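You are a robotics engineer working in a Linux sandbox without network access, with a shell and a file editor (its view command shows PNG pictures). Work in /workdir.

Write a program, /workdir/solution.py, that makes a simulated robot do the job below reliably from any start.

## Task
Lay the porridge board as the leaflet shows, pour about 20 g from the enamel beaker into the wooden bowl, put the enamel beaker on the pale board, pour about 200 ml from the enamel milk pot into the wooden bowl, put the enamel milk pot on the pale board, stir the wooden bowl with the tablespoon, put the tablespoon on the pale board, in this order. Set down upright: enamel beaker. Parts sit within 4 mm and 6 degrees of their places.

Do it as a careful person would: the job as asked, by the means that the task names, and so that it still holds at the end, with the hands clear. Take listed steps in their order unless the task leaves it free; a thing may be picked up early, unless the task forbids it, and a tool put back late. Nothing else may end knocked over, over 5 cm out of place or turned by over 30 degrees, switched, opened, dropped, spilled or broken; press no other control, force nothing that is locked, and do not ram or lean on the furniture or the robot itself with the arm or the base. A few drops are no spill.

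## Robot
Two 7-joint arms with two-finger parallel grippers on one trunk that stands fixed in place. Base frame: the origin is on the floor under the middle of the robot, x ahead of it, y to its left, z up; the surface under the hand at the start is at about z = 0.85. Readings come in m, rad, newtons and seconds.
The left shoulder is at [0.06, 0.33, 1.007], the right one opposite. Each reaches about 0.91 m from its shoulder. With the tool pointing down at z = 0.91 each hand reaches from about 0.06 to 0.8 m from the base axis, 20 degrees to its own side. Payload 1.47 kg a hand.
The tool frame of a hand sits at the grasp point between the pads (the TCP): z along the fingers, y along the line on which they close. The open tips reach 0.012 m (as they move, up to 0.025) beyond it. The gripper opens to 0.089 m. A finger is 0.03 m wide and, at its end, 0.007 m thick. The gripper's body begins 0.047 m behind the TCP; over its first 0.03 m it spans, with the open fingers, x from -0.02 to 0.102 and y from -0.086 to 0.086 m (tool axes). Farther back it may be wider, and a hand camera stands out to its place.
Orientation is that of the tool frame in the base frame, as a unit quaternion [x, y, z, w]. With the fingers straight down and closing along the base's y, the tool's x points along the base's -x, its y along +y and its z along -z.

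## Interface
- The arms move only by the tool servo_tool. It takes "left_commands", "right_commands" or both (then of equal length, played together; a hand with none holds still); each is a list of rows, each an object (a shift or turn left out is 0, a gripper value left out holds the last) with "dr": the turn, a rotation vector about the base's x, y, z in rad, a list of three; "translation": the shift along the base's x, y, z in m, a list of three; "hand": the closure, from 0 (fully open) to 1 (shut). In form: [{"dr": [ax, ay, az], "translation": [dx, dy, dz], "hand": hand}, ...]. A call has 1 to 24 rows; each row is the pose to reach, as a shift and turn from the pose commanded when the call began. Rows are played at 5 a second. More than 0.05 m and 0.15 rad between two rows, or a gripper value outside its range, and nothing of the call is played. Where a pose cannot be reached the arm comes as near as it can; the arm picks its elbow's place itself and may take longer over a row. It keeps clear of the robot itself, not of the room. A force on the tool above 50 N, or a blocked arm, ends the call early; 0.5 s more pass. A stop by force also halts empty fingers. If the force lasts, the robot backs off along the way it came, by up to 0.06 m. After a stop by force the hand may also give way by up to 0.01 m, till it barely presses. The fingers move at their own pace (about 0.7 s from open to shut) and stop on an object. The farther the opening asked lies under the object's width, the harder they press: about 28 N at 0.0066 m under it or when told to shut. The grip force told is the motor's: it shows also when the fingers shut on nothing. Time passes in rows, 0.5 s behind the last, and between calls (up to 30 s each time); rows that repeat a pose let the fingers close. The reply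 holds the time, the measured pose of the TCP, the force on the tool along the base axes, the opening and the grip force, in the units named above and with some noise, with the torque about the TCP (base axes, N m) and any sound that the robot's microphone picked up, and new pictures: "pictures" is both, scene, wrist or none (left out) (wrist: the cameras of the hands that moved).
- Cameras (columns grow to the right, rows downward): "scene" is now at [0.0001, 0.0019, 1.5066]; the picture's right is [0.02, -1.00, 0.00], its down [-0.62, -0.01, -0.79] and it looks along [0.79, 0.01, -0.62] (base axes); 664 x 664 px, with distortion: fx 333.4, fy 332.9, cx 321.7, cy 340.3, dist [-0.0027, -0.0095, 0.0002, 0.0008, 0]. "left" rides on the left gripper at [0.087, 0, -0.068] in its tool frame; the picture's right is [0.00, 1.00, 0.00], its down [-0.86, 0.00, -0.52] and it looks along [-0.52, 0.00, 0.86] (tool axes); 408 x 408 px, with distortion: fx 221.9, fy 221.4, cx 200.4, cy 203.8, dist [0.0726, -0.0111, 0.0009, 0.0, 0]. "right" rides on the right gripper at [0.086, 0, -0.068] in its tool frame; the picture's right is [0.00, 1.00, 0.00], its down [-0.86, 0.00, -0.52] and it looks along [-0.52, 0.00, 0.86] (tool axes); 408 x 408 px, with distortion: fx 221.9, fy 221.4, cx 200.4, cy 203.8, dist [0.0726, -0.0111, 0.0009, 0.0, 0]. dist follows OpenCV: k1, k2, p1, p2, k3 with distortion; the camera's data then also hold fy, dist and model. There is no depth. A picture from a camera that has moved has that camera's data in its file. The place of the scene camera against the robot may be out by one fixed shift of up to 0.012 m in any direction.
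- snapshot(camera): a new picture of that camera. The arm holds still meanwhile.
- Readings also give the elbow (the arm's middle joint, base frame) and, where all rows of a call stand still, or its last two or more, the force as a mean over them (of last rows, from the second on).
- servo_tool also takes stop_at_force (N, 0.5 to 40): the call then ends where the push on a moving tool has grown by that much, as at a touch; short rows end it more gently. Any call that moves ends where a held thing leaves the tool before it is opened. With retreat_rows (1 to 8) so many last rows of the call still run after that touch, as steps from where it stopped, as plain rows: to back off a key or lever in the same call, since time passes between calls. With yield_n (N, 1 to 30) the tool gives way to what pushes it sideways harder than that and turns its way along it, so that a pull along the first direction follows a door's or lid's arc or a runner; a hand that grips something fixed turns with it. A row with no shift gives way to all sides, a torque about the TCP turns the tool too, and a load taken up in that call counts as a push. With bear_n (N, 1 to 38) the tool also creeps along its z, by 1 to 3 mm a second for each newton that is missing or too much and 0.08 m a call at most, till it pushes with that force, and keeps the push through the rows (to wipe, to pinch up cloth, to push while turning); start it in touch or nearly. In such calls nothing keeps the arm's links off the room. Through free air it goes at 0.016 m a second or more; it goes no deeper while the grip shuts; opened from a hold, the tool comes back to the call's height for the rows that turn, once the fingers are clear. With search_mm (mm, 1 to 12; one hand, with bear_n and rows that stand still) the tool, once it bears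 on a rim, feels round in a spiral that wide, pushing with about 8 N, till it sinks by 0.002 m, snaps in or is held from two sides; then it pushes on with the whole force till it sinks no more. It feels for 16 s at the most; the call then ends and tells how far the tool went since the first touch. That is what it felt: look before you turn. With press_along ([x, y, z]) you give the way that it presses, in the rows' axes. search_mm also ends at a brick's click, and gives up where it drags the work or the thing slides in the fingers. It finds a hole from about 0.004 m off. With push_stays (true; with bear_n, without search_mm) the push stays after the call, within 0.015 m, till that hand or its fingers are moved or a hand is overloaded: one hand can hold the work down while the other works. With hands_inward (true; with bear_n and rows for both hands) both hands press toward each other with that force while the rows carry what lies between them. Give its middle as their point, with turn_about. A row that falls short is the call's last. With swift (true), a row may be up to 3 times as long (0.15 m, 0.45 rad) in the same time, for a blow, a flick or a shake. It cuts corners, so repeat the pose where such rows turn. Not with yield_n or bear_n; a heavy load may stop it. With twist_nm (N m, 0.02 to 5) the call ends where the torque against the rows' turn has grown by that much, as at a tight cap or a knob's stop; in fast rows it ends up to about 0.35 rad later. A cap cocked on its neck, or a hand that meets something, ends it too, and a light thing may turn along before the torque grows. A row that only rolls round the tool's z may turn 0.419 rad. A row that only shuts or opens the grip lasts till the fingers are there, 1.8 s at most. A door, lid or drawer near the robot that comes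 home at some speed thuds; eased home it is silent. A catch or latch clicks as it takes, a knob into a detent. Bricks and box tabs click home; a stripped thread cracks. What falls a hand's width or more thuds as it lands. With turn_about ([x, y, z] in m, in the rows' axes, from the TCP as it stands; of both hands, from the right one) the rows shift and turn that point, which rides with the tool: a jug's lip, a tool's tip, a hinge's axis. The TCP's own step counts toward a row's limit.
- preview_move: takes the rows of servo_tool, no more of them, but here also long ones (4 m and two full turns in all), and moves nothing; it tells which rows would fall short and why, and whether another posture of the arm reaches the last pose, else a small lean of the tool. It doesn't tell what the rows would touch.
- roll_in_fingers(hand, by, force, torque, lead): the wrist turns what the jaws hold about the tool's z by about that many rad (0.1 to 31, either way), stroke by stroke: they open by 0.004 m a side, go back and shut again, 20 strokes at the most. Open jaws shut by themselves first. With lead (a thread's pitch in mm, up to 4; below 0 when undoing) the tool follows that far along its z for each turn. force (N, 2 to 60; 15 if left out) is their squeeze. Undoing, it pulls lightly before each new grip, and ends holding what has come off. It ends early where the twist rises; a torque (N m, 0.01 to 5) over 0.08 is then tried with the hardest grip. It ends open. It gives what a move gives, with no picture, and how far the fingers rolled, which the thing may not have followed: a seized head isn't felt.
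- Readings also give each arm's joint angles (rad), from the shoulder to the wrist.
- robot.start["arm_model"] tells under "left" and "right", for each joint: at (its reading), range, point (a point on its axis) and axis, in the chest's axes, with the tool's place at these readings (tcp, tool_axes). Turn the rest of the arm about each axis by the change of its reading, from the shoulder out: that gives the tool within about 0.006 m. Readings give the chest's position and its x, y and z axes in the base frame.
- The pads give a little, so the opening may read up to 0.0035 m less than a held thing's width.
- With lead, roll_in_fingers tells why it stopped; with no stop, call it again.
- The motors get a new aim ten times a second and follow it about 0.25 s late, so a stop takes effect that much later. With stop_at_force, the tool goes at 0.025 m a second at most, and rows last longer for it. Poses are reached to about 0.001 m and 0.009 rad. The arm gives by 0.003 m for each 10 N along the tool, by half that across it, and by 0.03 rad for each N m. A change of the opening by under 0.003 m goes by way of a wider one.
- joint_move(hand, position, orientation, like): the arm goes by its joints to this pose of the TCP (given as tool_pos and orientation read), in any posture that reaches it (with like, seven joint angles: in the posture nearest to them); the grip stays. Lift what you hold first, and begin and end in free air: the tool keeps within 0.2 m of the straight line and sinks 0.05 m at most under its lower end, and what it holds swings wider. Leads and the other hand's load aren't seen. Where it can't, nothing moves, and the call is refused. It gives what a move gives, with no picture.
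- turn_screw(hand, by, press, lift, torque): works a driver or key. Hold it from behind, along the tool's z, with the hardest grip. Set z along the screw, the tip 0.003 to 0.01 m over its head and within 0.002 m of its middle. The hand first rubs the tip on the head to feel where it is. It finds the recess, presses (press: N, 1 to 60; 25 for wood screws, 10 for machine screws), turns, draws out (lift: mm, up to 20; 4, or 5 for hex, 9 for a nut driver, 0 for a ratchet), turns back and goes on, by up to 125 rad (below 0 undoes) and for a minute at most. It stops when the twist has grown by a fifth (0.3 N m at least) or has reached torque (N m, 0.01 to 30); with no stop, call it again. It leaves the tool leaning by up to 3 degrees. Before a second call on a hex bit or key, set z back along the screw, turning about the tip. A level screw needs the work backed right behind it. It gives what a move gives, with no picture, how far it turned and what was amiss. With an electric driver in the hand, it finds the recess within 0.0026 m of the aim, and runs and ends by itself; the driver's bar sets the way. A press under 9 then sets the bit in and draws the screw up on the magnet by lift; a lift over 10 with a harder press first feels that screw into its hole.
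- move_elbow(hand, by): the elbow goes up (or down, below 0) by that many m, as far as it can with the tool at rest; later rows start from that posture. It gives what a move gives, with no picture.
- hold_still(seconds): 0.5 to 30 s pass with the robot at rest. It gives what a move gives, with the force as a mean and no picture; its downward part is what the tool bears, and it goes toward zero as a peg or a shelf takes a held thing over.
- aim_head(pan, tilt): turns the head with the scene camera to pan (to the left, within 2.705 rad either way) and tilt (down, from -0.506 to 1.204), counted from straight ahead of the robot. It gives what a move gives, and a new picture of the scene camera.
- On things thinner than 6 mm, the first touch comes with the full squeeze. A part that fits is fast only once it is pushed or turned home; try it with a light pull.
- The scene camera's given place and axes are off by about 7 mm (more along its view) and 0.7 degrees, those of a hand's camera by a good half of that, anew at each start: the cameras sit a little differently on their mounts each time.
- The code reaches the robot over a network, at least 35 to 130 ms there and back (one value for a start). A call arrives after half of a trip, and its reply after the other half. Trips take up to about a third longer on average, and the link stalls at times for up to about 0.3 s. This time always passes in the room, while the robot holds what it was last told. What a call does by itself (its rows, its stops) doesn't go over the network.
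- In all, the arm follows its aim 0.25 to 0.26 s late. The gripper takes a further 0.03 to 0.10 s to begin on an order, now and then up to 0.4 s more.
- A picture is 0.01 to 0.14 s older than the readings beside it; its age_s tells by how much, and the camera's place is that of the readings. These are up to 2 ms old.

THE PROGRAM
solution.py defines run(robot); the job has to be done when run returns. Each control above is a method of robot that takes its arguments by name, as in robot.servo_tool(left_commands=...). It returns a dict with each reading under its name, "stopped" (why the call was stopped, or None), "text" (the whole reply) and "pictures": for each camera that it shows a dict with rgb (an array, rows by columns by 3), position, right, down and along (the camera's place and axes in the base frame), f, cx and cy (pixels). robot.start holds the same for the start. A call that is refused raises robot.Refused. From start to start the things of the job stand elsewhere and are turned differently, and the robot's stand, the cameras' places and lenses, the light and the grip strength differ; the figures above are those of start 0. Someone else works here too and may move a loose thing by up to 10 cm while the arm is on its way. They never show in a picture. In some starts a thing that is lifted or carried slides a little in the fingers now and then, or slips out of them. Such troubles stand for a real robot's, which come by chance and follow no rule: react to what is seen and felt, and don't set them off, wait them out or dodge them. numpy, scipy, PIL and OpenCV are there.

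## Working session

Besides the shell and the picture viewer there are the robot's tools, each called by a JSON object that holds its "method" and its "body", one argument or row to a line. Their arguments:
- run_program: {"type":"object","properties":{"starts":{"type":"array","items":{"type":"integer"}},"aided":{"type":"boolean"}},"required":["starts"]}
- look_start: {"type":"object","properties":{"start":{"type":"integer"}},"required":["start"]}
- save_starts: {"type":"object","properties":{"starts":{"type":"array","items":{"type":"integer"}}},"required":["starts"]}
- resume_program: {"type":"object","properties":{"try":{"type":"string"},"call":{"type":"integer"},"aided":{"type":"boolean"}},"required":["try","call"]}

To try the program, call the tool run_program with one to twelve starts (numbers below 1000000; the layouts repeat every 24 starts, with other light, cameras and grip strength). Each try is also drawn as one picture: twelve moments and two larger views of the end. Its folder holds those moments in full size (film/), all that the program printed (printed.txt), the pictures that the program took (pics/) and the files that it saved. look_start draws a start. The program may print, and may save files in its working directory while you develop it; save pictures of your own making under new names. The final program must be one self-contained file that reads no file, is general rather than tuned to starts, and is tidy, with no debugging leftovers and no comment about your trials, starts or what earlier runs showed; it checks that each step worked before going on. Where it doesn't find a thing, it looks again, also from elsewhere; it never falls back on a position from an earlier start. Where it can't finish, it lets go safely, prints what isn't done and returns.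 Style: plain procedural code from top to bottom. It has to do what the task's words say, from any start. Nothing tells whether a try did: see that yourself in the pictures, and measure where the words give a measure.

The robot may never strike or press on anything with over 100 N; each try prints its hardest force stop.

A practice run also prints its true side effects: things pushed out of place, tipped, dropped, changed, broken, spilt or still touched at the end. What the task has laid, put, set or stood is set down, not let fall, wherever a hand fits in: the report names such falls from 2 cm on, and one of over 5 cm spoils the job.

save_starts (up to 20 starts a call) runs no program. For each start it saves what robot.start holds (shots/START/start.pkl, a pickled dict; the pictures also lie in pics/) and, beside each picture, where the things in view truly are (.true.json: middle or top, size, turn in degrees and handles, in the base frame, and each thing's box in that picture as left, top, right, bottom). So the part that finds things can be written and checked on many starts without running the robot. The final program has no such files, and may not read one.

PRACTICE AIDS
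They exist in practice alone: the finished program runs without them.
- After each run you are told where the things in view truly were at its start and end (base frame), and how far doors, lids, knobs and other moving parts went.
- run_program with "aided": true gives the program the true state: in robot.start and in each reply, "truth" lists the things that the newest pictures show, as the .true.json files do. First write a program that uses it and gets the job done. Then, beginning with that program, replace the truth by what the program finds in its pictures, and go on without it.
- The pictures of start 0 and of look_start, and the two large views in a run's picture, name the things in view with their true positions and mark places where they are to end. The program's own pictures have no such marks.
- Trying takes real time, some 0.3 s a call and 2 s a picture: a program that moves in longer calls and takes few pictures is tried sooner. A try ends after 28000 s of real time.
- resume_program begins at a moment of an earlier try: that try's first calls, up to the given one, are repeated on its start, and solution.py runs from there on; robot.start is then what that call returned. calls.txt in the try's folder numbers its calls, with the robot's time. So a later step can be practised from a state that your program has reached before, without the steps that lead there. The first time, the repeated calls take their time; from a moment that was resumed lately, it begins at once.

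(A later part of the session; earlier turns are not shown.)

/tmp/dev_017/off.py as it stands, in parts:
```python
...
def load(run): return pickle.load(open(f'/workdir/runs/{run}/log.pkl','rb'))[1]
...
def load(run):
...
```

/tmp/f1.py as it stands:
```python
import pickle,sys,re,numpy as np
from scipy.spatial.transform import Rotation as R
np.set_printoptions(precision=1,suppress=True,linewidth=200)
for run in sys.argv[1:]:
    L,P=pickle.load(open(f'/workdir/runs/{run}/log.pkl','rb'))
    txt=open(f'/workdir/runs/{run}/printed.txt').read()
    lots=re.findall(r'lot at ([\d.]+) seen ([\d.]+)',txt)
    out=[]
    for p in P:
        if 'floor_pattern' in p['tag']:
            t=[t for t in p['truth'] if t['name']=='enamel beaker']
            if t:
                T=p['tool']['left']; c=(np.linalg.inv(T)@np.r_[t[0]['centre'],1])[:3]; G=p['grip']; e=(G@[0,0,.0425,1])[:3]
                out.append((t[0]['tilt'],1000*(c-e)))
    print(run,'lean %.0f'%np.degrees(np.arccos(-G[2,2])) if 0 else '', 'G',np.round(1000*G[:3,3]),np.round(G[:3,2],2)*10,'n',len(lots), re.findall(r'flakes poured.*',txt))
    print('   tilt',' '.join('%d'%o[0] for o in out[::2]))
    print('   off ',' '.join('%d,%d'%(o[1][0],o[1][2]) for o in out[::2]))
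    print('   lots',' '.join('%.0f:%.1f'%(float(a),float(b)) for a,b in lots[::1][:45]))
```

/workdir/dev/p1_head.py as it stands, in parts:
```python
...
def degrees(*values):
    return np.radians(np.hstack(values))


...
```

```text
[459 1430|3241]    rated enamel beaker 0.4 [ 0.4801 -0.2717  0.8923] 0 0
[459 1430|3242] chose right None cost 2.09 room 0.108 arm 0.253 margin 0.50 jerk 0.11 reach 0.400 own 0.21 of 41
[461 1433|3247]    picture 159 right 461 look
[461 1433|3247]    rated enamel beaker 0.3 [0.5181 0.0954 0.9083] 165 0
[461 1433|3247]    rated enamel beaker 0.42 [ 0.5454 -0.2899  0.8923] 0 0
[461 1433|3247]    rated enamel beaker 0.38 [ 0.8089 -0.3718  0.8923] 0 0
[461 1433|3247]    rated enamel beaker 0.4 [ 0.8044 -0.4994  0.8923] 0 0
Stopped: the enamel beaker is nowhere to be seen.
[461 1433|3247] recover the enamel beaker is nowhere to be seen
[461 1433|3248] chose right None cost 1.87 room 0.108 arm 0.253 margin 0.64 jerk 0.13 reach 0.399 own 0.22 of 36
Not done: pour 20 g from the enamel beaker.
Not done: put the enamel beaker on the pale board.
Not done: pour 200 ml from the enamel milk pot.
Not done: put the enamel milk pot on the pale board.
Not done: stir the wooden bowl.
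Not done: put the tablespoon on the pale board.
Not done: check that everything is still in its place.
[463 1438|3253] chose left None cost 0.12 room 0.102 arm 0.299 margin 0.69 jerk 0.09 reach 0.335 own 0.20 of 41
[465 1440|3259]    picture 160 left 465 look
wall 3258.6906287670135 cpu 112.59503769

start 42: the program ran to its end; ended at 2499 s after 655 calls; force stops 0; side effects: spilled 22 ml or g; something was spilt; picture: runs/018_start42/film.png
truly, at the start (base frame, m): porridge board middle [0.511, 0.07, 0.858], turned -89.0 degrees; wooden bowl middle [0.498, 0.318, 0.882], turned -173.0 degrees; raspberry jar middle [0.735, 0.3, 0.887], turned -92.0 degrees; hazelnut jar middle [0.698, 0.093, 0.887], turned 65.0 degrees; enamel beaker middle [0.682, -0.072, 0.893], turned -120.0 degrees; pale board top [0.72, 0.235, 0.861], turned -90.0 degrees; enamel milk pot middle [0.562, -0.189, 0.9], turned -3.0 degrees; tablespoon middle [0.585, -0.356, 0.859], turned -175.0 degrees
truly, at the end (base frame, m): porridge board middle [0.511, 0.07, 0.858], turned -89.0 degrees; wooden bowl middle [0.509, 0.109, 0.889], turned -175.0 degrees; raspberry jar middle [0.555, -0.021, 0.883], turned -121.0 degrees; hazelnut jar middle [0.472, -0.023, 0.883], turned 80.0 degrees; enamel beaker middle [0.753, 0.239, 0.904], turned -118.0 degrees; pale board top [0.72, 0.235, 0.861], turned -90.0 degrees; enamel milk pot middle [0.74, 0.146, 0.911], turned 30.0 degrees; tablespoon middle [0.676, 0.296, 0.87], turned 75.0 degrees; pale board middle [0.72, 0.235, 0.855], turned -90.0 degrees
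truly, parts that move: left hot plate heat dial turns from 210 (shut) to 0 (open) degrees: 210 at the start, 210 to 210 on the way, 210 at the end; kitchen scale tare button slides from 0 (shut) to 2 (open) mm: -0 at the start, -0 to -0 on the way, -0 at the end; right hot plate heat dial turns from 210 (shut) to 0 (open) degrees: 210 at the start, 210 to 210 on the way, 210 at the end
0.003 arm 0.115 margin 1.20 jerk 0.10 reach 0.578 own 0.44 of 2
[517 2471|4531]    picture 174 left 517 check_hold
[517 2471|4532] hold tablespoon best -3.0 0.0013 0.37 still 0.36
[517 2471|4532]    width 0.0167 | err mm [-0.4 -0.3  3.1] yaw 75/75 tilt 0.1/3
[518 2471|4536]    picture 175 scene 518 keep_track
[518 2471|4536]    there? pale board scene 0.72 0.54
[521 2477|4548]    stopped: servo_tool stopped in row 7 (left hand): the force on the tool changed by as much as was asked; the commanded pose now lies on the row's line, as far along as the tool got
[521 2477|4548] move ended left stopped in row 7 (left hand): the force on the tool changed by as much as was asked; the commanded pose now lies on the row's line, as far along as the tool got 0.023755523239836752 [-0.159  0.586  0.506  1.539 -0.595  1.155  1.85 ] 
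[521 2477|4548] lowered tablespoon 0.0003 [0.0012 0.0004] True
[523 2480|4554] chose left None cost 0.25 room 0.032 arm 0.233 margin 0.91 jerk 0.18 reach 0.392 own 0.32 of 39
[525 2483|4561]    picture 176 left 525 look
[525 2483|4561]    rated tablespoon 0.82 [0.6754 0.2911 0.869 ] 74 0
[525 2483|4561] in place? tablespoon True [0.0557 0.0441 0.011 ] | err mm [-0.6 -4.9  0.5] yaw 74/75 tilt 0.0/0 | err mm [-0.2 -0.5 -0. ] yaw -89/-89 tilt 0.0/0
[525 2483|4562] chose left None cost 0.07 room 0.083 arm 0.238 margin 0.60 jerk 0.09 reach 0.306 own 0.26 of 41
[527 2486|4567]    picture 177 left 527 look
[527 2486|4567]    rated wooden bowl 0.97 [0.5076 0.1102 0.8885] 1 0
[527 2486|4568] chose left None cost 0.15 room 0.083 arm 0.256 margin 0.55 jerk 0.13 reach 0.302 own 0.27 of 35
[529 2489|4573]    picture 178 left 529 look
[529 2489|4574] chose left None cost 0.77 room 0.077 arm 0.250 margin 0.44 jerk 0.19 reach 0.325 own 0.15 of 32
[531 2492|4579]    picture 179 left 531 look
[531 2492|4579]    rated wooden bowl 0.92 [0.5078 0.1099 0.8885] 1 0
[531 2492|4579] located wooden bowl | err mm [-1.2  0.9 -0.5] yaw 1/-175 tilt 0.0/0
[531 2492|4580] in place? wooden bowl True [-0.0407 -0.0021  0.007 ] | err mm [-1.2  0.9 -0.5] yaw 1/-175 tilt 0.0/0 | err mm [-0.3 -0.8 -0. ] yaw -89/-89 tilt 0.0/0
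[531 2492|4580] chose left None cost 1.82 room 0.115 arm 0.293 margin 0.74 jerk 0.02 reach 0.375 own 0.15 of 36
[534 2496|4588]    picture 180 scene 534 keep_track
[534 2496|4589] chose left None cost 0.12 room 0.115 arm 0.300 margin 0.63 jerk 0.09 reach 0.312 own 0.20 of 40
[536 2499|4594]    picture 181 left 536 look
wall 4594.37437582016 cpu 142.559920676

start 43: the program ran to its end; ended at 2533 s after 687 calls; force stops 0; side effects: spilled 19 ml or g; something was spilt; picture: runs/018_start43/film.png
truly, at the start (base frame, m): porridge board middle [0.52, 0.045, 0.858], turned -94.0 degrees; wooden bowl middle [0.506, 0.309, 0.882], turned 163.0 degrees; raspberry jar middle [0.654, 0.295, 0.887], turned -32.0 degrees; hazelnut jar middle [0.747, 0.163, 0.887], turned 179.0 degrees; enamel beaker middle [0.654, -0.217, 0.893], turned 60.0 degrees; pale board top [0.725, 0.244, 0.861], turned -91.0 degrees; enamel milk pot middle [0.47, -0.213, 0.9], turned -61.0 degrees; tablespoon middle [0.533, -0.362, 0.859], turned 2.0 degrees
truly, at the end (base frame, m): porridge board middle [0.52, 0.044, 0.858], turned -94.0 degrees; wooden bowl middle [0.522, 0.084, 0.889], turned 158.0 degrees; raspberry jar middle [0.556, -0.049, 0.883], turned -52.0 degrees; hazelnut jar middle [0.472, -0.046, 0.883], turned -140.0 degrees; enamel beaker middle [0.76, 0.245, 0.904], turned 86.0 degrees; pale board top [0.725, 0.244, 0.861], turned -91.0 degrees; enamel milk pot middle [0.724, 0.136, 0.911], turned -83.0 degrees; tablespoon middle [0.692, 0.303, 0.87], turned -105.0 degrees; pale board middle [0.725, 0.244, 0.855], turned -91.0 degrees
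truly, parts that move: left hot plate heat dial turns from 210 (shut) to 0 (open) degrees: 210 at the start, 210 to 210 on the way, 210 at the end; kitchen scale tare button slides from 0 (shut) to 2 (open) mm: -0 at the start, -0 to -0 on the way, -0 at the end
 2504|5082]    width 0.0166 | err mm [ 0.2  0.7 -0.1] yaw -105/-105 tilt 0.1/0
[541 2504|5086]    picture 184 scene 541 keep_track
[541 2504|5086]    there? pale board scene 0.72 0.58
[541 2504|5086]    there? enamel milk pot scene 0.71 0.98
[544 2510|5097]    stopped: servo_tool stopped in row 8 (left hand): the force on the tool changed by as much as was asked; the commanded pose now lies on the row's line, as far along as the tool got
[544 2510|5097] move ended left stopped in row 8 (left hand): the force on the tool changed by as much as was asked; the commanded pose now lies on the row's line, as far along as the tool got 0.023013908837918016 [-0.461  0.778  0.663  1.299 -0.476  1.223 -1.623] 
[544 2510|5097] lowered tablespoon -0.0006 [ 0.0015 -0.0002] True
[546 2513|5102] chose left None cost 0.23 room 0.064 arm 0.210 margin 0.96 jerk 0.13 reach 0.406 own 0.32 of 40
[548 2517|5110]    picture 185 left 548 look
[548 2517|5110]    rated tablespoon 0.87 [0.6923 0.3027 0.869 ] -106 0
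[548 2517|5110] in place? tablespoon True [0.0583 0.0328 0.011 ] | err mm [ 0.3 -0.3  0.5] yaw -106/-105 tilt 0.0/0 | err mm [-0.3 -0.4  0. ] yaw -94/-94 tilt 0.0/0
[548 2517|5111] chose left None cost 0.09 room 0.085 arm 0.247 margin 0.68 jerk 0.11 reach 0.324 own 0.24 of 42
[550 2519|5115]    picture 186 left 550 look
[550 2519|5116]    rated wooden bowl 0.92 [0.5217 0.0841 0.8885] -4 0
[550 2519|5116] chose left None cost 0.15 room 0.083 arm 0.260 margin 0.63 jerk 0.13 reach 0.320 own 0.24 of 36
[552 2522|5120]    picture 187 left 552 look
[552 2522|5122] chose left None cost 0.77 room 0.078 arm 0.252 margin 0.52 jerk 0.19 reach 0.343 own 0.14 of 32
[554 2525|5127]    picture 188 left 554 look
[554 2525|5127]    rated wooden bowl 0.9 [0.5216 0.0841 0.8885] -4 0
[554 2525|5127] located wooden bowl | err mm [-0.4  0.1 -0.5] yaw -4/158 tilt 0.0/0
[554 2525|5127] in place? wooden bowl True [-0.0407 -0.0009  0.007 ] | err mm [-0.4  0.1 -0.5] yaw -4/158 tilt 0.0/0 | err mm [-0.3 -0.6  0. ] yaw -94/-94 tilt 0.0/0
[554 2525|5128] chose left None cost 1.82 room 0.116 arm 0.291 margin 0.80 jerk 0.02 reach 0.384 own 0.14 of 36
[557 2528|5136]    picture 189 scene 557 keep_track
[557 2528|5136]    there? pale board scene 0.68 0.52
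[557 2528|5136]    there? enamel milk pot scene 0.73 0.99
[557 2528|5137] chose left None cost 0.12 room 0.115 arm 0.300 margin 0.68 jerk 0.09 reach 0.330 own 0.20 of 41
[559 2533|5144]    picture 190 left 559 look
wall 5144.449861764908 cpu 150.829783567

start 44: the program ran to its end; ended at 1704 s after 462 calls; force stops 0; side effects: spilled 19 ml or g; something was spilt; picture: runs/018_start44/film.png
truly, at the start (base frame, m): porridge board middle [0.514, 0.061, 0.858], turned -92.0 degrees; wooden bowl middle [0.505, 0.304, 0.882], turned -94.0 degrees; raspberry jar middle [0.651, 0.309, 0.887], turned -1.0 degrees; hazelnut jar middle [0.72, 0.323, 0.887], turned -106.0 degrees; enamel beaker middle [0.63, -0.205, 0.893], turned 45.0 degrees; pale board top [0.72, 0.235, 0.861], turned -90.0 degrees; enamel milk pot middle [0.498, -0.189, 0.9], turned 83.0 degrees; tablespoon middle [0.55, -0.325, 0.859], turned -9.0 degrees
truly, at the end (base frame, m): porridge board middle [0.514, 0.062, 0.858], turned -92.0 degrees; wooden bowl middle [0.238, 0.666, 0.882], turned -159.0 degrees; raspberry jar middle [0.552, -0.031, 0.883], turned -63.0 degrees; hazelnut jar middle [0.468, -0.028, 0.883], turned -122.0 degrees; enamel beaker middle [0.754, 0.235, 0.904], turned 86.0 degrees; pale board top [0.72, 0.235, 0.861], turned -90.0 degrees; enamel milk pot middle [0.498, -0.189, 0.9], turned 83.0 degrees; tablespoon middle [0.55, -0.325, 0.859], turned -9.0 degrees; pale board middle [0.72, 0.235, 0.855], turned -90.0 degrees; strawberry middle [0.613, 0.572, 0.889], turned -154.0 degrees; strawberry middle [0.64, 0.546, 0.891], turned 153.0 degrees; strawberry middle [0.654, 0.549, 0.912], turned 106.0 degrees
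truly, parts that move: left hot plate heat dial turns from 210 (shut) to 0 (open) degrees: 210 at the start, 210 to 210 on the way, 210 at the end
]    rated wooden bowl 0.37 [ 0.526  -0.0375  0.8975] 0 0
[368 1684|3233]    rated wooden bowl 0.38 [ 0.5098 -0.0139  0.8975] 0 0
[368 1684|3234] chose left None cost 1.90 room 0.157 arm 0.273 margin 0.78 jerk 0.15 reach 0.431 own 0.17 of 36
[370 1688|3240] chose right None cost 0.10 room 0.143 arm 0.258 margin 0.51 jerk 0.08 reach 0.274 own 0.21 of 34
[372 1691|3244]    picture 127 right 372 look
[372 1691|3244]    rated wooden bowl 0.32 [0.4184 0.2428 0.8815] -3 0
[372 1691|3244]    rated wooden bowl 0.4 [ 0.505  -0.0241  0.8975] 0 0
[372 1691|3244]    rated wooden bowl 0.4 [0.482  0.0957 0.8975] 0 0
[372 1691|3244]    rated wooden bowl 0.37 [ 0.5472 -0.0456  0.8975] 0 0
[372 1691|3245] chose right None cost 0.13 room 0.107 arm 0.240 margin 0.53 jerk 0.16 reach 0.432 own 0.24 of 42
[374 1693|3249]    picture 128 right 374 look
[374 1693|3250]    rated wooden bowl 0.3 [0.4035 0.2257 0.8815] -3 0
[374 1693|3250]    rated wooden bowl 0.39 [0.8122 0.0774 0.8815] 0 0
[374 1693|3250]    rated wooden bowl 0.38 [0.7866 0.0753 0.8925] 0 0
[374 1693|3250]    rated wooden bowl 0.34 [ 0.7475 -0.2958  0.8815] 0 0
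[374 1693|3251] chose right None cost 0.12 room 0.108 arm 0.242 margin 0.47 jerk 0.11 reach 0.269 own 0.19 of 38
[376 1696|3257]    picture 129 right 376 look
[376 1696|3257]    rated wooden bowl 0.3 [0.4035 0.2257 0.8815] -3 0
[376 1696|3258] chose right None cost 0.10 room 0.111 arm 0.254 margin 0.51 jerk 0.11 reach 0.400 own 0.19 of 42
[378 1698|3263]    picture 130 right 378 look
[378 1698|3263]    rated wooden bowl 0.3 [0.4035 0.2257 0.8815] -3 0
[378 1698|3263]    rated wooden bowl 0.38 [ 0.7314 -0.1409  0.8815] 0 0
[378 1698|3263]    rated wooden bowl 0.37 [ 0.5359 -0.154   0.8815] 0 0
[378 1698|3263]    rated wooden bowl 0.36 [ 0.6504 -0.1403  0.8815] 0 0
Stopped: the wooden bowl is nowhere to be seen.
[378 1698|3263] recover the wooden bowl is nowhere to be seen
[378 1698|3264] chose right None cost 1.88 room 0.120 arm 0.257 margin 0.65 jerk 0.14 reach 0.403 own 0.19 of 36
Not done: put the enamel beaker on the pale board.
Not done: pour 200 ml from the enamel milk pot.
Not done: put the enamel milk pot on the pale board.
Not done: stir the wooden bowl.
Not done: put the tablespoon on the pale board.
Not done: check that everything is still in its place.
[380 1702|3269] chose left None cost 0.23 room 0.115 arm 0.242 margin 0.36 jerk 0.08 reach 0.234 own 0.20 of 35
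[382 1704|3274]    picture 131 left 382 look
wall 3274.6781375408173 cpu 99.014717288

start 45: the program ran to its end; ended at 2080 s after 594 calls; force stops 0; side effects: spilled 24 ml or g; something was spilt; picture: runs/018_start45/film.png
truly, at the start (base frame, m): porridge board middle [0.53, 0.15, 0.858], turned -90.0 degrees; wooden bowl middle [0.469, 0.394, 0.882], turned -92.0 degrees; raspberry jar middle [0.697, 0.446, 0.887], turned -40.0 degrees; hazelnut jar middle [0.686, 0.102, 0.876], turned -58.0 degrees; enamel beaker middle [0.694, -0.073, 0.893], turned 101.0 degrees; pale board top [0.72, 0.335, 0.861], turned -90.0 degrees; enamel milk pot middle [0.52, -0.065, 0.9], turned 90.0 degrees; tablespoon middle [0.572, -0.205, 0.859], turned -13.0 degrees
truly, at the end (base frame, m): porridge board middle [0.53, 0.15, 0.858], turned -90.0 degrees; wooden bowl middle [0.532, 0.189, 0.889], turned -93.0 degrees; raspberry jar middle [0.572, 0.059, 0.883], turned -40.0 degrees; hazelnut jar middle [0.489, 0.057, 0.883], turned -74.0 degrees; enamel beaker middle [0.752, 0.345, 0.904], turned 103.0 degrees; pale board top [0.72, 0.335, 0.861], turned -90.0 degrees; enamel milk pot middle [0.719, 0.247, 0.911], turned 118.0 degrees; tablespoon middle [0.671, 0.385, 0.87], turned -94.0 degrees; pale board middle [0.72, 0.335, 0.855], turned -90.0 degrees; trivet middle [0.605, -0.425, 0.859], turned -86.0 degrees
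truly, parts that move: left hot plate heat dial turns from 210 (shut) to 0 (open) degrees: 210 at the start, 210 to 210 on the way, 210 at the end; kitchen scale tare button slides from 0 (shut) to 2 (open) mm: -0 at the start, -0 to -0 on the way, -0 at the end; right hot plate heat dial turns from 210 (shut) to 0 (open) degrees: 210 at the start, 210 to 210 on the way, 210 at the end
6 2052|4098] hold tablespoon best 1.5 0.0088 0.49 still 0.42
[466 2052|4098]    width 0.0163 | err mm [ 0.5 -0.2  0.5] yaw -90/-90 tilt 0.3/1
[467 2052|4102]    picture 162 scene 467 keep_track
[467 2052|4102]    there? pale board scene 0.70 0.52
[467 2052|4102]    there? enamel beaker scene 0.47 0.52
[470 2057|4111]    stopped: servo_tool stopped in row 3 (left hand): the force on the tool changed by as much as was asked; the commanded pose now lies on the row's line, as far along as the tool got
[470 2057|4111] move ended left stopped in row 3 (left hand): the force on the tool changed by as much as was asked; the commanded pose now lies on the row's line, as far along as the tool got 0.03469951450178557 [-0.599  0.695  0.49   1.333 -0.047  1.23  -1.756] 
[470 2057|4111] lowered tablespoon 0.0123 [ 0.0005 -0.    ] True
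[472 2061|4118] chose left None cost 0.24 room 0.084 arm 0.237 margin 0.94 jerk 0.15 reach 0.399 own 0.31 of 39
[474 2064|4124]    picture 163 left 474 look
[474 2064|4125]    rated tablespoon 0.82 [0.6672 0.3829 0.869 ] -94 0
[474 2064|4125] in place? tablespoon True [0.047  0.0524 0.011 ] | err mm [-3.8 -2.1  0.5] yaw -94/-94 tilt 0.0/0 | err mm [-0.3 -0.1  0. ] yaw -90/-90 tilt 0.0/0
[474 2064|4126] chose left None cost 0.08 room 0.090 arm 0.242 margin 0.59 jerk 0.09 reach 0.300 own 0.23 of 41
[476 2067|4130]    picture 164 left 476 look
[476 2067|4130]    rated wooden bowl 0.95 [0.5307 0.1905 0.8885] 0 0
[476 2067|4131] chose left None cost 0.15 room 0.083 arm 0.271 margin 0.52 jerk 0.13 reach 0.297 own 0.24 of 35
[478 2069|4135]    picture 165 left 478 look
[478 2069|4136] chose left None cost 0.95 room 0.078 arm 0.252 margin 0.43 jerk 0.18 reach 0.320 own 0.13 of 34
[480 2073|4141]    picture 166 left 480 look
[480 2073|4141]    rated wooden bowl 0.92 [0.5308 0.1908 0.8885] 0 0
[480 2073|4141] located wooden bowl | err mm [-1.2  1.8 -0.5] yaw 0/-93 tilt 0.0/0
[480 2073|4141] in place? wooden bowl True [-0.0406  0.0011  0.007 ] | err mm [-1.2  1.8 -0.5] yaw 0/-93 tilt 0.0/0 | err mm [-0.3  0.1 -0. ] yaw -90/-90 tilt 0.0/0
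[480 2073|4142] chose left None cost 2.01 room 0.115 arm 0.277 margin 0.72 jerk 0.04 reach 0.359 own 0.13 of 36
[483 2077|4149]    picture 167 scene 483 keep_track
[483 2077|4150]    there? enamel milk pot scene 0.73 0.94
[483 2077|4151] chose left None cost 0.11 room 0.115 arm 0.299 margin 0.61 jerk 0.09 reach 0.307 own 0.20 of 39
[485 2080|4156]    picture 168 left 485 look
wall 4156.089556217194 cpu 122.929501719

start 46: the program ran to its end; ended at 2346 s after 763 calls; force stops 0; side effects: none; picture: runs/018_start46/film.png
truly, at the start (base frame, m): porridge board middle [0.478, -0.024, 0.858], turned -174.0 degrees; wooden bowl middle [0.47, 0.243, 0.882], turned -89.0 degrees; raspberry jar middle [0.601, 0.229, 0.876], turned 157.0 degrees; hazelnut jar middle [0.801, 0.131, 0.887], turned -42.0 degrees; enamel beaker middle [0.637, -0.273, 0.893], turned 170.0 degrees; pale board top [0.74, 0.193, 0.861], turned -90.0 degrees; enamel milk pot middle [0.497, -0.254, 0.9], turned -19.0 degrees; tablespoon middle [0.554, -0.378, 0.859], turned -6.0 degrees
truly, at the end (base frame, m): porridge board middle [0.478, -0.024, 0.858], turned -174.0 degrees; wooden bowl middle [0.517, -0.018, 0.889], turned -65.0 degrees; raspberry jar middle [0.39, -0.074, 0.883], turned 132.0 degrees; hazelnut jar middle [0.383, 0.009, 0.883], turned -36.0 degrees; enamel milk pot middle [0.761, 0.104, 0.911], turned 29.0 degrees; tablespoon middle [0.696, 0.245, 0.87], turned -90.0 degrees; pale board middle [0.74, 0.193, 0.855], turned -90.0 degrees
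truly, parts that move: left hot plate heat dial turns from 210 (shut) to 0 (open) degrees: 210 at the start, 210 to 210 on the way, 210 at the end
6|5388] hold tablespoon best -3.0 0.0000 0.57 still 0.56
[603 2316|5388]    width 0.0165 | err mm [0.3 0.8 2.2] yaw -91/-91 tilt 0.3/1
[604 2316|5391]    picture 215 scene 604 keep_track
[604 2316|5391]    there? porridge board scene 0.67 0.53
[607 2322|5401]    stopped: servo_tool stopped in row 8 (left hand): the force on the tool changed by as much as was asked; the commanded pose now lies on the row's line, as far along as the tool got
[607 2322|5401] move ended left stopped in row 8 (left hand): the force on the tool changed by as much as was asked; the commanded pose now lies on the row's line, as far along as the tool got 0.022979260434351386 [ 0.314  0.824 -0.719  1.278  1.007  1.477 -2.096] 
[607 2322|5401] lowered tablespoon -0.0004 [-0.      0.0007] True
[609 2325|5407] chose left None cost 0.36 room 0.074 arm 0.226 margin 1.00 jerk 0.31 reach 0.414 own 0.33 of 37
[611 2329|5414]    picture 216 left 611 look
[611 2329|5414]    rated tablespoon 0.75 [0.692 0.245 0.869] -91 0
[611 2329|5414] in place? tablespoon True [0.05   0.0491 0.011 ] | err mm [-4.   0.   0.5] yaw -91/-90 tilt 0.0/0 | err mm [ 0.3  1.  -0. ] yaw -174/-174 tilt 0.0/0
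[611 2329|5415] chose left None cost 0.06 room 0.089 arm 0.234 margin 0.82 jerk 0.11 reach 0.366 own 0.38 of 42
[613 2332|5420]    picture 217 left 613 look
[613 2332|5420]    rated wooden bowl 0.98 [ 0.516  -0.0176  0.8885] 6 0
[613 2332|5420] chose left None cost 0.14 room 0.083 arm 0.200 margin 0.73 jerk 0.12 reach 0.359 own 0.38 of 33
[615 2334|5425]    picture 218 left 615 look
[615 2334|5426] chose left None cost 0.48 room 0.073 arm 0.206 margin 0.52 jerk 0.34 reach 0.335 own 0.26 of 32
[617 2337|5434]    picture 219 left 617 look
[617 2337|5434]    rated wooden bowl 0.96 [ 0.5177 -0.0155  0.8885] 6 0
[617 2337|5434] located wooden bowl | err mm [ 0.7  2.5 -0.5] yaw 6/-65 tilt 0.0/0
[617 2337|5434] in place? wooden bowl True [-0.0401 -0.0036  0.007 ] | err mm [ 0.7  2.5 -0.5] yaw 6/-65 tilt 0.0/0 | err mm [ 0.1  0.8 -0. ] yaw -174/-174 tilt 0.0/0
[617 2337|5434] chose left None cost 1.83 room 0.101 arm 0.256 margin 0.78 jerk 0.11 reach 0.384 own 0.25 of 36
[620 2342|5445]    picture 220 scene 620 keep_track
[620 2342|5445]    there? porridge board scene 0.68 0.53
[620 2342|5445]    there? pale board scene 0.73 0.60
[620 2342|5446] chose left None cost 0.14 room 0.115 arm 0.280 margin 0.74 jerk 0.10 reach 0.369 own 0.20 of 41
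[622 2346|5453]    picture 221 left 622 look
wall 5452.78325843811 cpu 154.67313823

start 47: the program ran to its end; ended at 2398 s after 701 calls; force stops 0; side effects: none; picture: runs/018_start47/film.png
truly, at the start (base frame, m): porridge board middle [0.53, -0.05, 0.858], turned -90.0 degrees; wooden bowl middle [0.479, 0.206, 0.882], turned -4.0 degrees; raspberry jar middle [0.689, 0.247, 0.887], turned 57.0 degrees; hazelnut jar middle [0.754, 0.136, 0.887], turned -10.0 degrees; enamel beaker middle [0.653, -0.285, 0.893], turned 159.0 degrees; pale board top [0.727, 0.139, 0.861], turned -92.0 degrees; enamel milk pot middle [0.52, -0.265, 0.9], turned 90.0 degrees; tablespoon middle [0.564, -0.413, 0.859], turned 165.0 degrees
truly, at the end (base frame, m): porridge board middle [0.53, -0.05, 0.858], turned -90.0 degrees; wooden bowl middle [0.529, -0.012, 0.889], turned -5.0 degrees; raspberry jar middle [0.572, -0.141, 0.883], turned 57.0 degrees; hazelnut jar middle [0.488, -0.142, 0.883], turned -55.0 degrees; enamel beaker middle [0.761, 0.141, 0.904], turned -143.0 degrees; pale board top [0.727, 0.139, 0.861], turned -92.0 degrees; enamel milk pot middle [0.699, 0.025, 0.911], turned -121.0 degrees; tablespoon middle [0.696, 0.201, 0.87], turned -107.0 degrees; pale board middle [0.727, 0.139, 0.855], turned -92.0 degrees
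truly, parts that move: left hot plate heat dial turns from 210 (shut) to 0 (open) degrees: 210 at the start, 210 to 210 on the way, 210 at the end
72|5014]    picture 184 left 539 check_hold
[539 2372|5014] hold tablespoon best 0.0 0.0000 0.53 still 0.53
[539 2372|5014]    width 0.0165 | err mm [-0.1  0.4  1.4] yaw -107/-107 tilt 0.3/1
[540 2372|5017]    picture 185 scene 540 keep_track
[540 2372|5018]    there? pale board scene 0.71 0.55
[540 2372|5018]    there? enamel beaker scene 0.43 0.62
[543 2377|5027]    stopped: servo_tool stopped in row 7 (left hand): the force on the tool changed by as much as was asked; the commanded pose now lies on the row's line, as far along as the tool got
[543 2377|5027] move ended left stopped in row 7 (left hand): the force on the tool changed by as much as was asked; the commanded pose now lies on the row's line, as far along as the tool got 0.02333719666792567 [-0.471  1.021  0.984  1.089 -0.536  1.386 -1.546] 
[543 2377|5027] lowered tablespoon -0.0002 [ 0.0004 -0.0004] True
[545 2380|5031] chose left None cost 0.26 room 0.076 arm 0.183 margin 0.93 jerk 0.21 reach 0.421 own 0.33 of 39
[547 2384|5037]    picture 186 left 547 look
[547 2384|5037]    rated tablespoon 0.87 [0.6953 0.2003 0.869 ] -108 0
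[547 2384|5037] in place? tablespoon True [0.0592 0.0344 0.011 ] | err mm [-0.7 -0.7  0.5] yaw -108/-107 tilt 0.0/0 | err mm [ 0.  -0.6  0. ] yaw -90/-90 tilt 0.0/0
[547 2384|5037] chose left None cost 0.09 room 0.087 arm 0.234 margin 0.86 jerk 0.14 reach 0.370 own 0.22 of 42
[549 2386|5041]    picture 187 left 549 look
[549 2386|5041]    rated wooden bowl 0.96 [ 0.5282 -0.0114  0.8885] 0 0
[549 2386|5042] chose left None cost 0.14 room 0.083 arm 0.237 margin 0.80 jerk 0.15 reach 0.364 own 0.23 of 34
[551 2388|5045]    picture 188 left 551 look
[551 2388|5045] chose left None cost 0.86 room 0.076 arm 0.216 margin 0.58 jerk 0.16 reach 0.280 own 0.17 of 29
[553 2390|5049]    picture 189 left 553 look
[553 2390|5049]    rated wooden bowl 0.92 [ 0.5284 -0.0112  0.8885] 0 0
[553 2390|5049] located wooden bowl | err mm [-0.6  0.8 -0.5] yaw -0/-5 tilt 0.0/0
[553 2390|5049] in place? wooden bowl True [-0.0394 -0.0014  0.007 ] | err mm [-0.6  0.8 -0.5] yaw -0/-5 tilt 0.0/0 | err mm [-0.1 -0.6  0. ] yaw -90/-90 tilt 0.0/0
[553 2390|5050] chose left None cost 1.84 room 0.101 arm 0.236 margin 0.61 jerk 0.12 reach 0.331 own 0.16 of 36
[556 2394|5055]    picture 190 scene 556 keep_track
[556 2394|5056] chose left None cost 0.15 room 0.115 arm 0.299 margin 0.75 jerk 0.10 reach 0.374 own 0.20 of 42
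[558 2398|5062]    picture 191 left 558 look
wall 5061.86337018013 cpu 164.342505554
```

```bash
cd /workdir; R=$(ls -d runs/018_* | xargs -n1 basename); python3 /tmp/sm.py $R | cut -c1-900
```

```text
start24 cal0.94 cal0.96 |32 Gbow6.7 L0.4 ok2.8 |65 Gras48.0 L-0.7 ok1.0 |102 Ghaz48.1 L-0.4 ok1.1 |139 Gbea53.0 SLID6/1@189 err6/-1@245 SLID-2/4@251 err4/-6@328 F22.1 |343 L-1.2 ok |354 Gbow7.6 L0.2 NO4.0 Gbow7.7 L-0.3 NO3.0 Gbow7.4 L-0.0 ok1.5 |468 nw Gpot9.7 M83:13 M85:-2 |512 L3.4 ok |525 Gspo16.3 err9/9@548 L-1.0 Gspo16.7 dip0 err6/4@585 err8/6@587 err8/6@590 |590 nw err8/6@594 L0.3 nw Gspo16.7 SLID-8/1@621 L0.8 ok ok1.3
start25 cal0.91 cal0.94 |32 Gbow7.1 L0.4 ok0.7 |65 Gras47.6 L-0.4 ok1.2 |102 lochaz7@111 lochaz8@119 Ghaz50.4 err7/16@127 err7/15@130 err8/15@133 L5.0 NO12.1 Ghaz47.9 L-0.2 ok0.6 |179 Gbea52.3 SLID3/0@236 SLID4/0@292 F25.3 !!Stopped: 25 g came out of the enamel beaker. REC@497( came out of the beaker) SLID-8/0@498 L-0.2
start29 cal0.94 cal0.96 |32 Gbow7.2 L-0.1 ok1.6 |65 locras5@74 Gras47.5 mvbea@152 L-0.5 !!Stopped: the raspberry jar could not be taken. REC@157(rasp could not be taken)
start34 cal0.93 cal0.93 |32 Gbow7.1 L0.5 ok2.1 |65 Gras48.2 L6.6 felt ok0.8 |105 Ghaz47.8 END@125(left stopped in row 8 (left hand): the ) REC@125(haz could not be carried all the way) Ghaz47.7 SLID0/5@154 L9.8 felt ok1.6 |172 ok1.7 ok1.0 nw Gbea52.7 SLID6/1@238 err4/-6@411 err4/-6@418 err5/-6@431 err5/-6@435 err5/-6@446 err5/-6@450 err5/-6@454 err5/-6@457 err5/-6@464 err5/-7@467 err5/-6@472 err5/-6@476 err5/-7@479 err6/-6@484 F19.8 err5/7@486 |486 err4/6@489 L-1.5 ok |497 Gbow7.1 L-0.4 ok1.6 |541 nw Gpot9.7 M83:10 M84:-2 err6/5@585 |585 err6/5@588 L6.4 ok |598 Gspo16.1 END@619(right stopped in row 11 (right hand): t) REC@619(spoon could not be carried all the way) Gspo16.1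 L0.1 Gspo16.7 dip0 err8/6@682 err8/6@684 err8/6@686 err8/6@688 err8/6@691 |691 nw err8/6@695 L0.5 nw Gspo16.4 L0.0 ok ok1.5
start40 cal0.88 cal0.89 |32 nw Gbow7.1 L-0.6 ok1.4 |75 Gras47.6 L0.1 ok1.0 |112 Ghaz47.5 SLID0/6@135 L0.4 ok0.5 |154 Gbea52.8 SLID3/0@206 SLID0/4@289 err5/-7@294 err5/-7@297 err5/-7@300 err4/-7@303 err8/-12@306 SLID-10/9@309 err14/-24@309 err15/-24@314 err14/-24@317 SLID-2/12@320 err27/-24@320 err26/-23@325 err26/-23@328 err26/-23@331 err27/-24@334 err26/-23@337 SLID6/20@340 err42/-15@340 err42/-14@346 err42/-15@349 err42/-14@352 err42/-14@355 err43/-14@358 err43/-14@361 err43/-14@364 err43/-14@367 err43/-14@370 err43/-14@373 err42/-14@376 err42/-14@380 err42/-14@383 err43/-14@386 err43/-14@389 err42/-14@392 SLID10/8@395 err45/-2@395 SLID4/5@401 err45/6@401 err45/6@406 err46/7@409 err45/7@412 err45/11@415 SLID6/2@418 err44/17@418 err43/17@423 err43/17@426 err44/16@429 err44/17@432 err43/17@435 err44/17@438 err43/17@441 err44/17@444 err44/17@447 err44/17@450 err44/17@453 err43/17@456 err4
start41 cal0.91 cal0.92 |32 Gbow7.2 L-0.0 ok1.7 |65 Gras47.8 L0.1 ok1.3 |102 Ghaz47.1 END@140(left stopped in row 7 (left hand): the ) REC@140(haz could not be carried all the way) Ghaz48.0 L6.5 felt ok1.6 |186 ok2.0 ok0.8 nw Gbea52.6 err7/-8@276 err8/-8@279 err8/-8@282 SLID-3/4@285 err6/-11@285 err6/-11@290 err6/-11@293 err6/-12@296 err5/-11@299 err5/-11@302 SLID0/8@305 err11/-15@305 SLID0/8@308 err11/-15@308 err11/-15@313 err17/-17@316 err18/-16@319 err17/-16@322 SLID10/15@325 err23/-6@325 err23/-6@330 err22/-6@333 err23/-6@336 err22/-6@339 err23/-6@342 err22/-6@345 err22/-6@348 err23/-6@351 err23/-6@354 err23/-6@357 err23/-6@360 err22/-6@363 SLID10/11@366 err29/5@366 err28/5@371 err29/6@374 err29/6@377 err29/6@380 err29/6@383 err29/6@386 err28/6@389 err29/6@392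 SLID24/4@395 err23/30@395 err22/29@400 err22/30@403 err22/30@406 err22/29@409 err22/30@412 err23/30@415 SLID9/9@418 err26/39@
start42 cal0.93 cal0.96 |32 Gbow7.1 L0.2 ok2.0 |75 Gras47.3 L0.5 ok0.9 |112 Ghaz47.5 L0.6 ok1.0 |151 Gbea52.6 SLID9/4@218 err3/6@229 err3/6@232 err2/6@256 F20.4 |339 L0.7 ok |350 Gbow7.5 L-0.7 ok2.2 |394 nw Gpot9.9 M82:10 M84:3 |438 L1.6 ok |449 Gspo16.4 L0.4 Gspo16.7 dip0 |514 L0.3 ok ok2.2
start43 cal0.9 cal0.93 |32 Gbow6.9 L-0.5 ok1.9 |65 Gras47.6 L-0.0 ok1.5 |104 Ghaz48.0 L7.3 felt ok0.8 |142 Gbea51.9 SLID6/1@197 F19.9 |326 L-1.1 ok |337 Gbow7.5 L0.7 ok1.1 |381 Gpot9.6 SLID9/5@411 err8/-6@411 err8/8@415 M83:8 M84:6 err7/8@434 |434 err8/9@437 L-2.0 ok |445 Gspo16.5 L-1.7 Gspo16.8 dip0 |509 nw L0.0 nw Gspo16.6 L-0.6 ok ok1.1
start44 cal0.93 cal0.95 |32 Gbow6.7 SLID0/9@51 L-0.6 ok1.4 |68 nw Gras48.1 L1.3 ok1.3 |105 Ghaz47.2 SLID3/6@126 L1.1 ok0.9 |143 nw Gbea52.9 SLID3/5@243 SLID-14/9@299 err14/-17@299 F21.0 SLID18/20@317 err26/-0@317 |317 err26/-0@320 L-23.0(no touch) ok |328 Gbow7.5 END@354(left stopped in row 8 (left hand): the ) REC@354(bowl could not be carried all the way) !!Stopped: the wooden bowl is nowhere to be seen. REC@378(bowl is nowhere to be seen)
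start45 cal0.95 cal0.95 |44 Gbow8.1 L0.1 ok1.1 |79 Gras47.0 L0.5 ok1.0 |116 Ghaz47.9 L-0.0 ok0.8 |151 nw Gbea52.6 SLID14/6@203 err5/10@203 err5/9@208 err5/10@211 err6/10@214 err6/10@217 err5/10@220 err5/10@223 err6/9@226 err5/10@229 err5/10@232 err6/9@235 err7/9@238 err5/9@241 err5/9@244 err7/10@247 err5/10@250 err5/10@253 err5/10@256 err6/9@259 err5/9@262 err6/9@265 err6/10@268 F21.7 err4/7@283 |283 err4/8@286 L-0.3 ok |294 Gbow7.1 L0.7 ok1.3 |338 Gpot7.3 M83:24 M87:8 M88:-0 |388 L-0.3 ok |399 Gspo16.6 mvbea@419 dip0 |435 nw L0.3 nw Gspo16.3 L12.3 ok ok1.3
start46 cal0.89 cal0.9 |32 Gbow7.1 L1.3 ok2.0 |65 Gras47.9 L0.3 ok1.4 |100 Ghaz47.9 L6.0 felt ok0.9 |140 nw Gbea52.1 err6/-5@201 err6/-5@204 err6/-5@207 err6/-5@210 err7/-5@213 err6/-5@216 err6/-5@219 err6/-5@225 SLID3/14@228 err12/-4@228 err12/-3@233 err12/-4@236 err11/-4@239 err12/-4@242 err12/-3@245 err12/-3@248 err12/-4@251 err12/-3@254 err12/-4@257 err12/-3@260 err12/-4@263 err12/-4@266 err12/-3@269 err18/-4@272 err17/-4@275 err18/-4@278 SLID0/20@281 err31/-5@281 SLID-4/10@287 err41/-8@287 err41/-9@292 err41/-9@295 err40/-9@298 err41/-9@301 err41/-9@304 err42/-6@307 err43/-6@311 err42/-6@314 SLID6/5@317 err45/2@317 err45/2@323 SLID3/6@326 err49/5@326 err50/7@331 F22.9 err50/7@348 |348 err50/7@351 L-23.2(no touch) ok |359 Gbow7.3 END@380(right stopped in row 7 (right hand): th) REC@380(bowl could not be carried all the way) locbow6@388 locbow4@397 Gbow7.7 err7/3@406 mvspo@407 err8/3@
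start47 cal0.92 cal0.93 |32 Gbow6.7 L0.3 ok0.8 |65 nw Gras47.5 L0.0 ok1.4 |100 Ghaz48.1 L-0.9 ok0.5 |137 Gbea52.6 L0.9 Gbea52.2 SLID8/2@290 F22.7 |325 L-0.6 ok |336 Gbow7.0 nw L0.2 ok1.5 |374 nw*2 END@383(right stopped in row 5 (right hand): th) Gpot7.9 L0.4 Gpot7.5 M83:27 M86:5 |451 L-0.6 ok |462 nw Gspo16.2 L-1.5 Gspo16.5 dip0 |536 L-0.2 ok ok1.5
```

```bash
cd /workdir; R=$(ls -d runs/018_* | grep -v start29 | xargs -n1 basename); python3 /tmp/f1.py $R | cut -c1-330
```

```text
018_start24  G [-29.  -0.  37.] [ 7.8  0.  -6.2] n 36 ['flakes poured [105.3294  22.1236   1.4665] [0.5833 0.9461 0.1081]']
   tilt 85
   off  0,1
   lots 92:0.7 92:0.1 93:0.4 93:0.4 94:1.0 94:0.7 94:0.0 95:0.3 96:0.0 97:0.5 97:0.2 97:1.1 97:0.8 97:0.2 98:0.5 99:0.3 99:0.3 100:0.1 102:0.2 102:0.0 104:0.3 105:0.1 105:0.0 106:0.0 107:0.0 109:0.5 109:0.4 109:0.4 110:0.1 111:0.0 111:0.0 112:0.9 112:1.4 112:1.2 112:0.1 112:1.0
018_start25  G [-30.  -0.  35.] [ 7.5 -0.  -6.6] n 44 ['flakes poured [105.0502  25.3279   1.7265] [0.5823 0.9409 0.1144]']
   tilt 82
   off  1,0
   lots 92:0.1 93:0.0 95:0.1 96:0.0 96:0.2 97:0.1 99:0.8 99:0.2 99:0.7 99:1.6 98:0.3 100:0.2 100:1.8 100:2.2 99:0.4 100:0.1 100:0.4 101:0.2 101:0.2 102:0.8 102:0.6 102:0.2 102:0.9 103:0.3 104:0.0 104:0.0 106:0.0 106:0.0 107:0.0 108:0.0 108:0.0 109:0.0 113:0.0 118:0.0 118:0.0 119:0.0 122:0.0 124:0.0 125:0.1 128:0.0 131:0.0 131:0.
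018_start34  G [-30.   0.  35.] [ 7.7  0.  -6.4] n 63 ['flakes poured [105.7771  19.8486   0.7879] [0.5813 0.9486 0.1003]']
   tilt 84
   off  0,-1
   lots 93:0.1 93:0.1 94:0.2 94:0.2 95:0.2 96:0.3 96:0.4 97:1.0 97:2.0 96:0.3 97:0.0 97:0.0 98:0.3 98:1.2 98:1.2 98:0.7 98:0.2 99:1.6 98:0.6 98:0.4 99:0.6 99:0.3 100:1.0 100:0.2 100:0.3 101:0.1 101:0.1 102:1.5 102:0.9 102:0.9 101:0.3 101:0.1 102:0.1 102:0.8 102:0.1 102:0.3 102:0.1 103:0.6 102:0.2 102:0.4 102:0.2 102:0.1 102:0.2 
018_start40  G [30. -0. 91.] [ 5.5  0.  -8.3] n 64 ['flakes poured [105.7743  11.6848   0.5187] [0.5875 2.2551 0.1299]']
   tilt 82 58 67 89 112
   off  0,1 10,-9 9,-41 -2,-45 -6,-40
   lots 92:0.1 93:0.0 93:0.0 94:0.0 94:0.0 96:0.0 96:0.8 96:0.5 96:0.1 97:0.0 97:1.0 97:0.1 98:0.0 99:0.1 99:0.0 100:1.3 100:1.3 100:1.6 99:0.2 100:0.5 100:0.6 100:0.0 100:0.1 101:0.0 102:0.0 102:0.6 102:0.1 103:0.1 103:0.1 104:0.1 104:0.3 105:0.7 105:0.1 106:0.1 106:1.1 106:0.1 107:0.0 108:0.1 108:0.0 109:0.4 109:1.6 109:0.3 10
018_start41  G [55. -0. 63.] [ -0.2   0.  -10. ] n 36 []
   tilt 71 76 112 36
   off  5,0 7,-21 -10,-19 -22,-17
   lots 93:0.1 94:0.0 94:0.0 95:0.1 96:0.1 96:0.0 97:0.0 97:0.0 98:0.1 99:0.0 99:0.0 100:0.0 101:0.0 102:0.0 102:0.1 103:0.6 103:0.2 104:0.1 105:0.7 105:0.1 105:0.0 106:0.0 106:0.0 107:0.0 108:0.5 108:0.5 108:0.1 109:0.4 109:0.0 110:0.1 111:0.2 111:0.5 112:0.3 113:0.0 114:0.1 114:0.1
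018_start42  G [-28.   0.  39.] [ 7.3  0.  -6.8] n 31 ['flakes poured [105.3845  20.3877   1.046 ] [0.5849 0.938  0.1036]']
   tilt 88
   off  -2,-2
   lots 94:0.1 95:1.4 95:1.6 94:1.0 94:0.8 94:1.4 94:0.2 95:0.5 95:0.5 95:1.2 95:1.4 95:0.4 96:1.4 96:0.5 96:0.5 96:0.5 96:0.6 96:1.0 96:0.6 96:0.6 96:0.5 96:0.5 96:0.1 97:0.4 97:0.3 97:0.1 97:0.0 98:0.3 98:0.0 98:0.1 99:1.0
018_start43  G [-34.   0.  29.] [ 8.7  0.  -5. ] n 34 ['flakes poured [106.768   19.9257   1.0003] [0.5854 0.9341 0.1047]']
   tilt 85
   off  0,0
   lots 92:0.0 93:0.1 93:1.5 93:0.4 94:0.0 94:0.4 95:0.0 96:2.3 95:2.2 94:0.2 95:0.0 95:0.0 96:0.6 96:1.2 96:0.9 96:0.5 96:0.9 96:0.8 96:0.2 97:0.1 97:0.4 98:1.2 98:0.3 98:0.8 98:0.1 99:0.8 99:0.2 100:0.7 100:0.3 100:0.5 100:0.5 100:0.6 100:0.6 99:0.5
018_start44  G [-36.  -0.  31.] [ 9.7  0.  -2.3] n 24 ['flakes poured [106.4316  21.0105   1.2661] [0.5857 0.9377 0.1133]']
   tilt 82
   off  1,-3
   lots 92:0.2 93:0.0 94:0.0 96:0.1 97:0.0 100:0.0 102:1.1 102:3.0 101:0.5 101:0.2 102:0.9 102:0.7 102:0.1 102:0.4 103:0.3 103:0.8 103:0.1 104:1.6 103:0.9 103:0.7 103:0.6 103:0.6 103:0.0 104:3.1
018_start45  G [-24.   0.  43.] [ 6.8  0.  -7.4] n 21 ['flakes poured [106.4616  21.6607   1.5053] [0.5822 0.9406 0.1126]']
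   tilt 92
   off  0,-4
   lots 92:2.1 91:0.9 91:0.8 91:0.5 91:0.7 91:0.4 92:0.6 92:0.4 92:0.9 92:0.1 93:0.7 93:0.6 93:0.4 94:0.0 94:0.0 95:1.6 94:1.6 94:0.0 95:0.8 95:0.2 95:0.1
018_start46  G [-13.   0.  80.] [ 8.5  0.  -5.2] n 39 ['flakes poured [107.2564  22.8985   0.7842] [0.5879 0.9398 0.1048]']
   tilt 78 73 87
   off  5,-10 7,-40 4,-49
   lots 92:0.0 93:0.2 93:0.9 93:0.2 94:0.0 94:0.0 96:0.0 97:0.0 97:0.1 98:0.5 98:0.1 99:0.1 100:0.0 100:0.1 101:0.2 102:0.3 102:1.8 102:1.4 102:0.2 102:1.0 102:0.3 103:1.6 102:2.8 101:0.4 102:0.1 102:2.1 102:1.4 102:0.8 102:0.5 102:0.9 102:0.2 103:0.4 104:2.6 103:0.6 103:0.2 104:3.2 103:2.2 102:2.0 101:2.3
018_start47  G [-29.   0.  37.] [ 7.5  0.  -6.6] n 26 ['flakes poured [106.6548  22.6877   1.2876] [0.5844 0.9402 0.1111]']
   tilt 87
   off  0,-2
   lots 92:0.2 93:0.2 93:0.0 94:0.0 94:0.0 95:0.0 96:0.0 97:0.0 97:0.1 98:0.0 99:0.9 99:0.6 99:1.6 99:0.5 99:0.1 99:1.3 99:1.3 99:0.3 100:0.7 100:1.2 100:0.2 100:0.7 100:0.1 101:3.0 100:1.9 100:2.0
```

```bash
cd /workdir; cat > /tmp/f2.py <<'E'
import pickle,sys,re,numpy as np
np.set_printoptions(precision=1,suppress=True,linewidth=200)
for run in sys.argv[1:]:
    L,P=pickle.load(open(f'/workdir/runs/{run}/log.pkl','rb'))
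    out=[]; last=None
    gf=[(n,r.get('left_grip_force'),r.get('left_width')) for n,c,r in L]
    for p in P:
        if p['held']=='enamel beaker' and p['cam']==p['hand']:
            t=[t for t in p['truth'] if t['name']=='enamel beaker']
            if t:
                T=p['tool'][p['hand']]; c=(np.linalg.inv(T)@np.r_[t[0]['centre'],1])[:3]*1000
                tool_tilt=np.degrees(np.arctan2(np.hypot(T[0,2],T[1,2]),-T[2,2]))*np.sign(T[2,0])
                rel=t[0]['tilt']+tool_tilt
                cur=np.array([c[0],c[2],rel])
                if last is None or np.abs(cur-last).max()>1.8: out.append('%d@%ds(%.0f,%.0f,%.0f°,w%.1f)'%(p['call'],p['time'],*cur,1000*p['width'][p['hand']])); last=cur
                n=p['call']
    print(run[4:],'F=%.0f'%np.median([g for k,g,w in gf if g and g>5 and 0.046<w<0.056]),' '.join(out[:22]),'end',n)
E
python3 /tmp/f2.py $(ls -d runs/018_* | grep -v start29 | xargs -n1 basename)
```

```text
start24 F=26 156@271s(3,8,56°,w53.0) 189@1019s(3,9,53°,w53.0) 224@1062s(4,11,52°,w52.5) 242@1086s(6,12,49°,w51.5) 274@1130s(9,11,46°,w51.5) 343@1617s(10,11,57°,w51.5) end 346
start25 F=27 203@339s(3,5,56°,w52.3) 236@1085s(3,7,53°,w52.1) 423@1359s(3,5,51°,w52.1) 498@1877s(4,6,51°,w52.1) 501@1881s(4,7,62°,w52.1) end 501
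start34 F=26 205@385s(3,4,56°,w52.7) 238@1132s(3,6,52°,w52.2) 249@1144s(4,8,52°,w52.1) 258@1155s(3,6,52°,w52.1) 354@1813s(4,7,50°,w52.1) 390@2216s(4,8,48°,w52.1) 407@2387s(7,8,44°,w51.5) 486@3000s(7,7,57°,w51.5) end 489
start40 F=27 173@285s(2,7,56°,w52.8) 206@1031s(2,7,53°,w52.8) 286@1129s(3,10,52°,w52.6) 289@1133s(5,10,49°,w52.0) 294@1138s(9,10,46°,w51.7) 306@1155s(12,9,41°,w51.2) 309@1159s(18,9,39°,w50.3) 314@1164s(18,7,39°,w50.3) 320@1173s(24,6,41°,w49.5) 340@1200s(29,7,44°,w49.4) 395@1343s(32,6,47°,w49.0) 401@1380s(33,7,51°,w49.0) 415@1401s(36,7,55°,w48.7) 480@1517s(42,8,62°,w48.1) 488@1530s(45,7,64°,w47.7) 502@1555s(47,7,63°,w47.7) end 516
start41 F=23 219@386s(3,7,57°,w52.6) 252@1131s(4,8,54°,w52.1) 270@1151s(6,10,51°,w51.7) 276@1159s(9,9,48°,w51.7) 305@1195s(15,10,44°,w50.8) 316@1209s(22,8,42°,w50.2) 366@1282s(25,7,43°,w49.7) 418@1366s(29,5,44°,w49.3) 429@1383s(32,3,46°,w48.9) 432@1390s(32,3,117°,w48.9) end 432
start42 F=27 170@292s(1,7,56°,w52.6) 203@1037s(2,8,53°,w51.8) 302@1623s(3,8,51°,w51.8) end 342
start43 F=22 161@287s(3,6,67°,w51.9) 194@1034s(3,7,63°,w52.0) end 329
start44 F=26 162@277s(1,7,66°,w52.9) 167@284s(5,7,67°,w52.2) 195@1023s(5,8,64°,w52.2) 299@1161s(12,8,60°,w50.9) 317@1594s(12,9,95°,w50.9) 320@1599s(12,9,58°,w50.9) end 320
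start45 F=24 170@290s(3,6,56°,w52.6) 203@1038s(3,6,52°,w52.6) 283@1519s(4,8,50°,w52.6) end 286
start46 F=26 159@285s(3,9,66°,w52.1) 195@1035s(2,9,64°,w51.5) 201@1042s(8,10,61°,w51.4) 228@1077s(11,9,59°,w50.9) 272@1141s(21,9,59°,w50.1) 307@1218s(24,9,62°,w49.5) 317@1264s(27,9,63°,w49.5) 331@1309s(31,8,65°,w48.9) end 351
start47 F=26 156@263s(2,8,67°,w52.6) 185@314s(2,5,56°,w52.2) 218@1057s(2,6,54°,w52.2) 325@1837s(3,6,51°,w52.2) end 328
```

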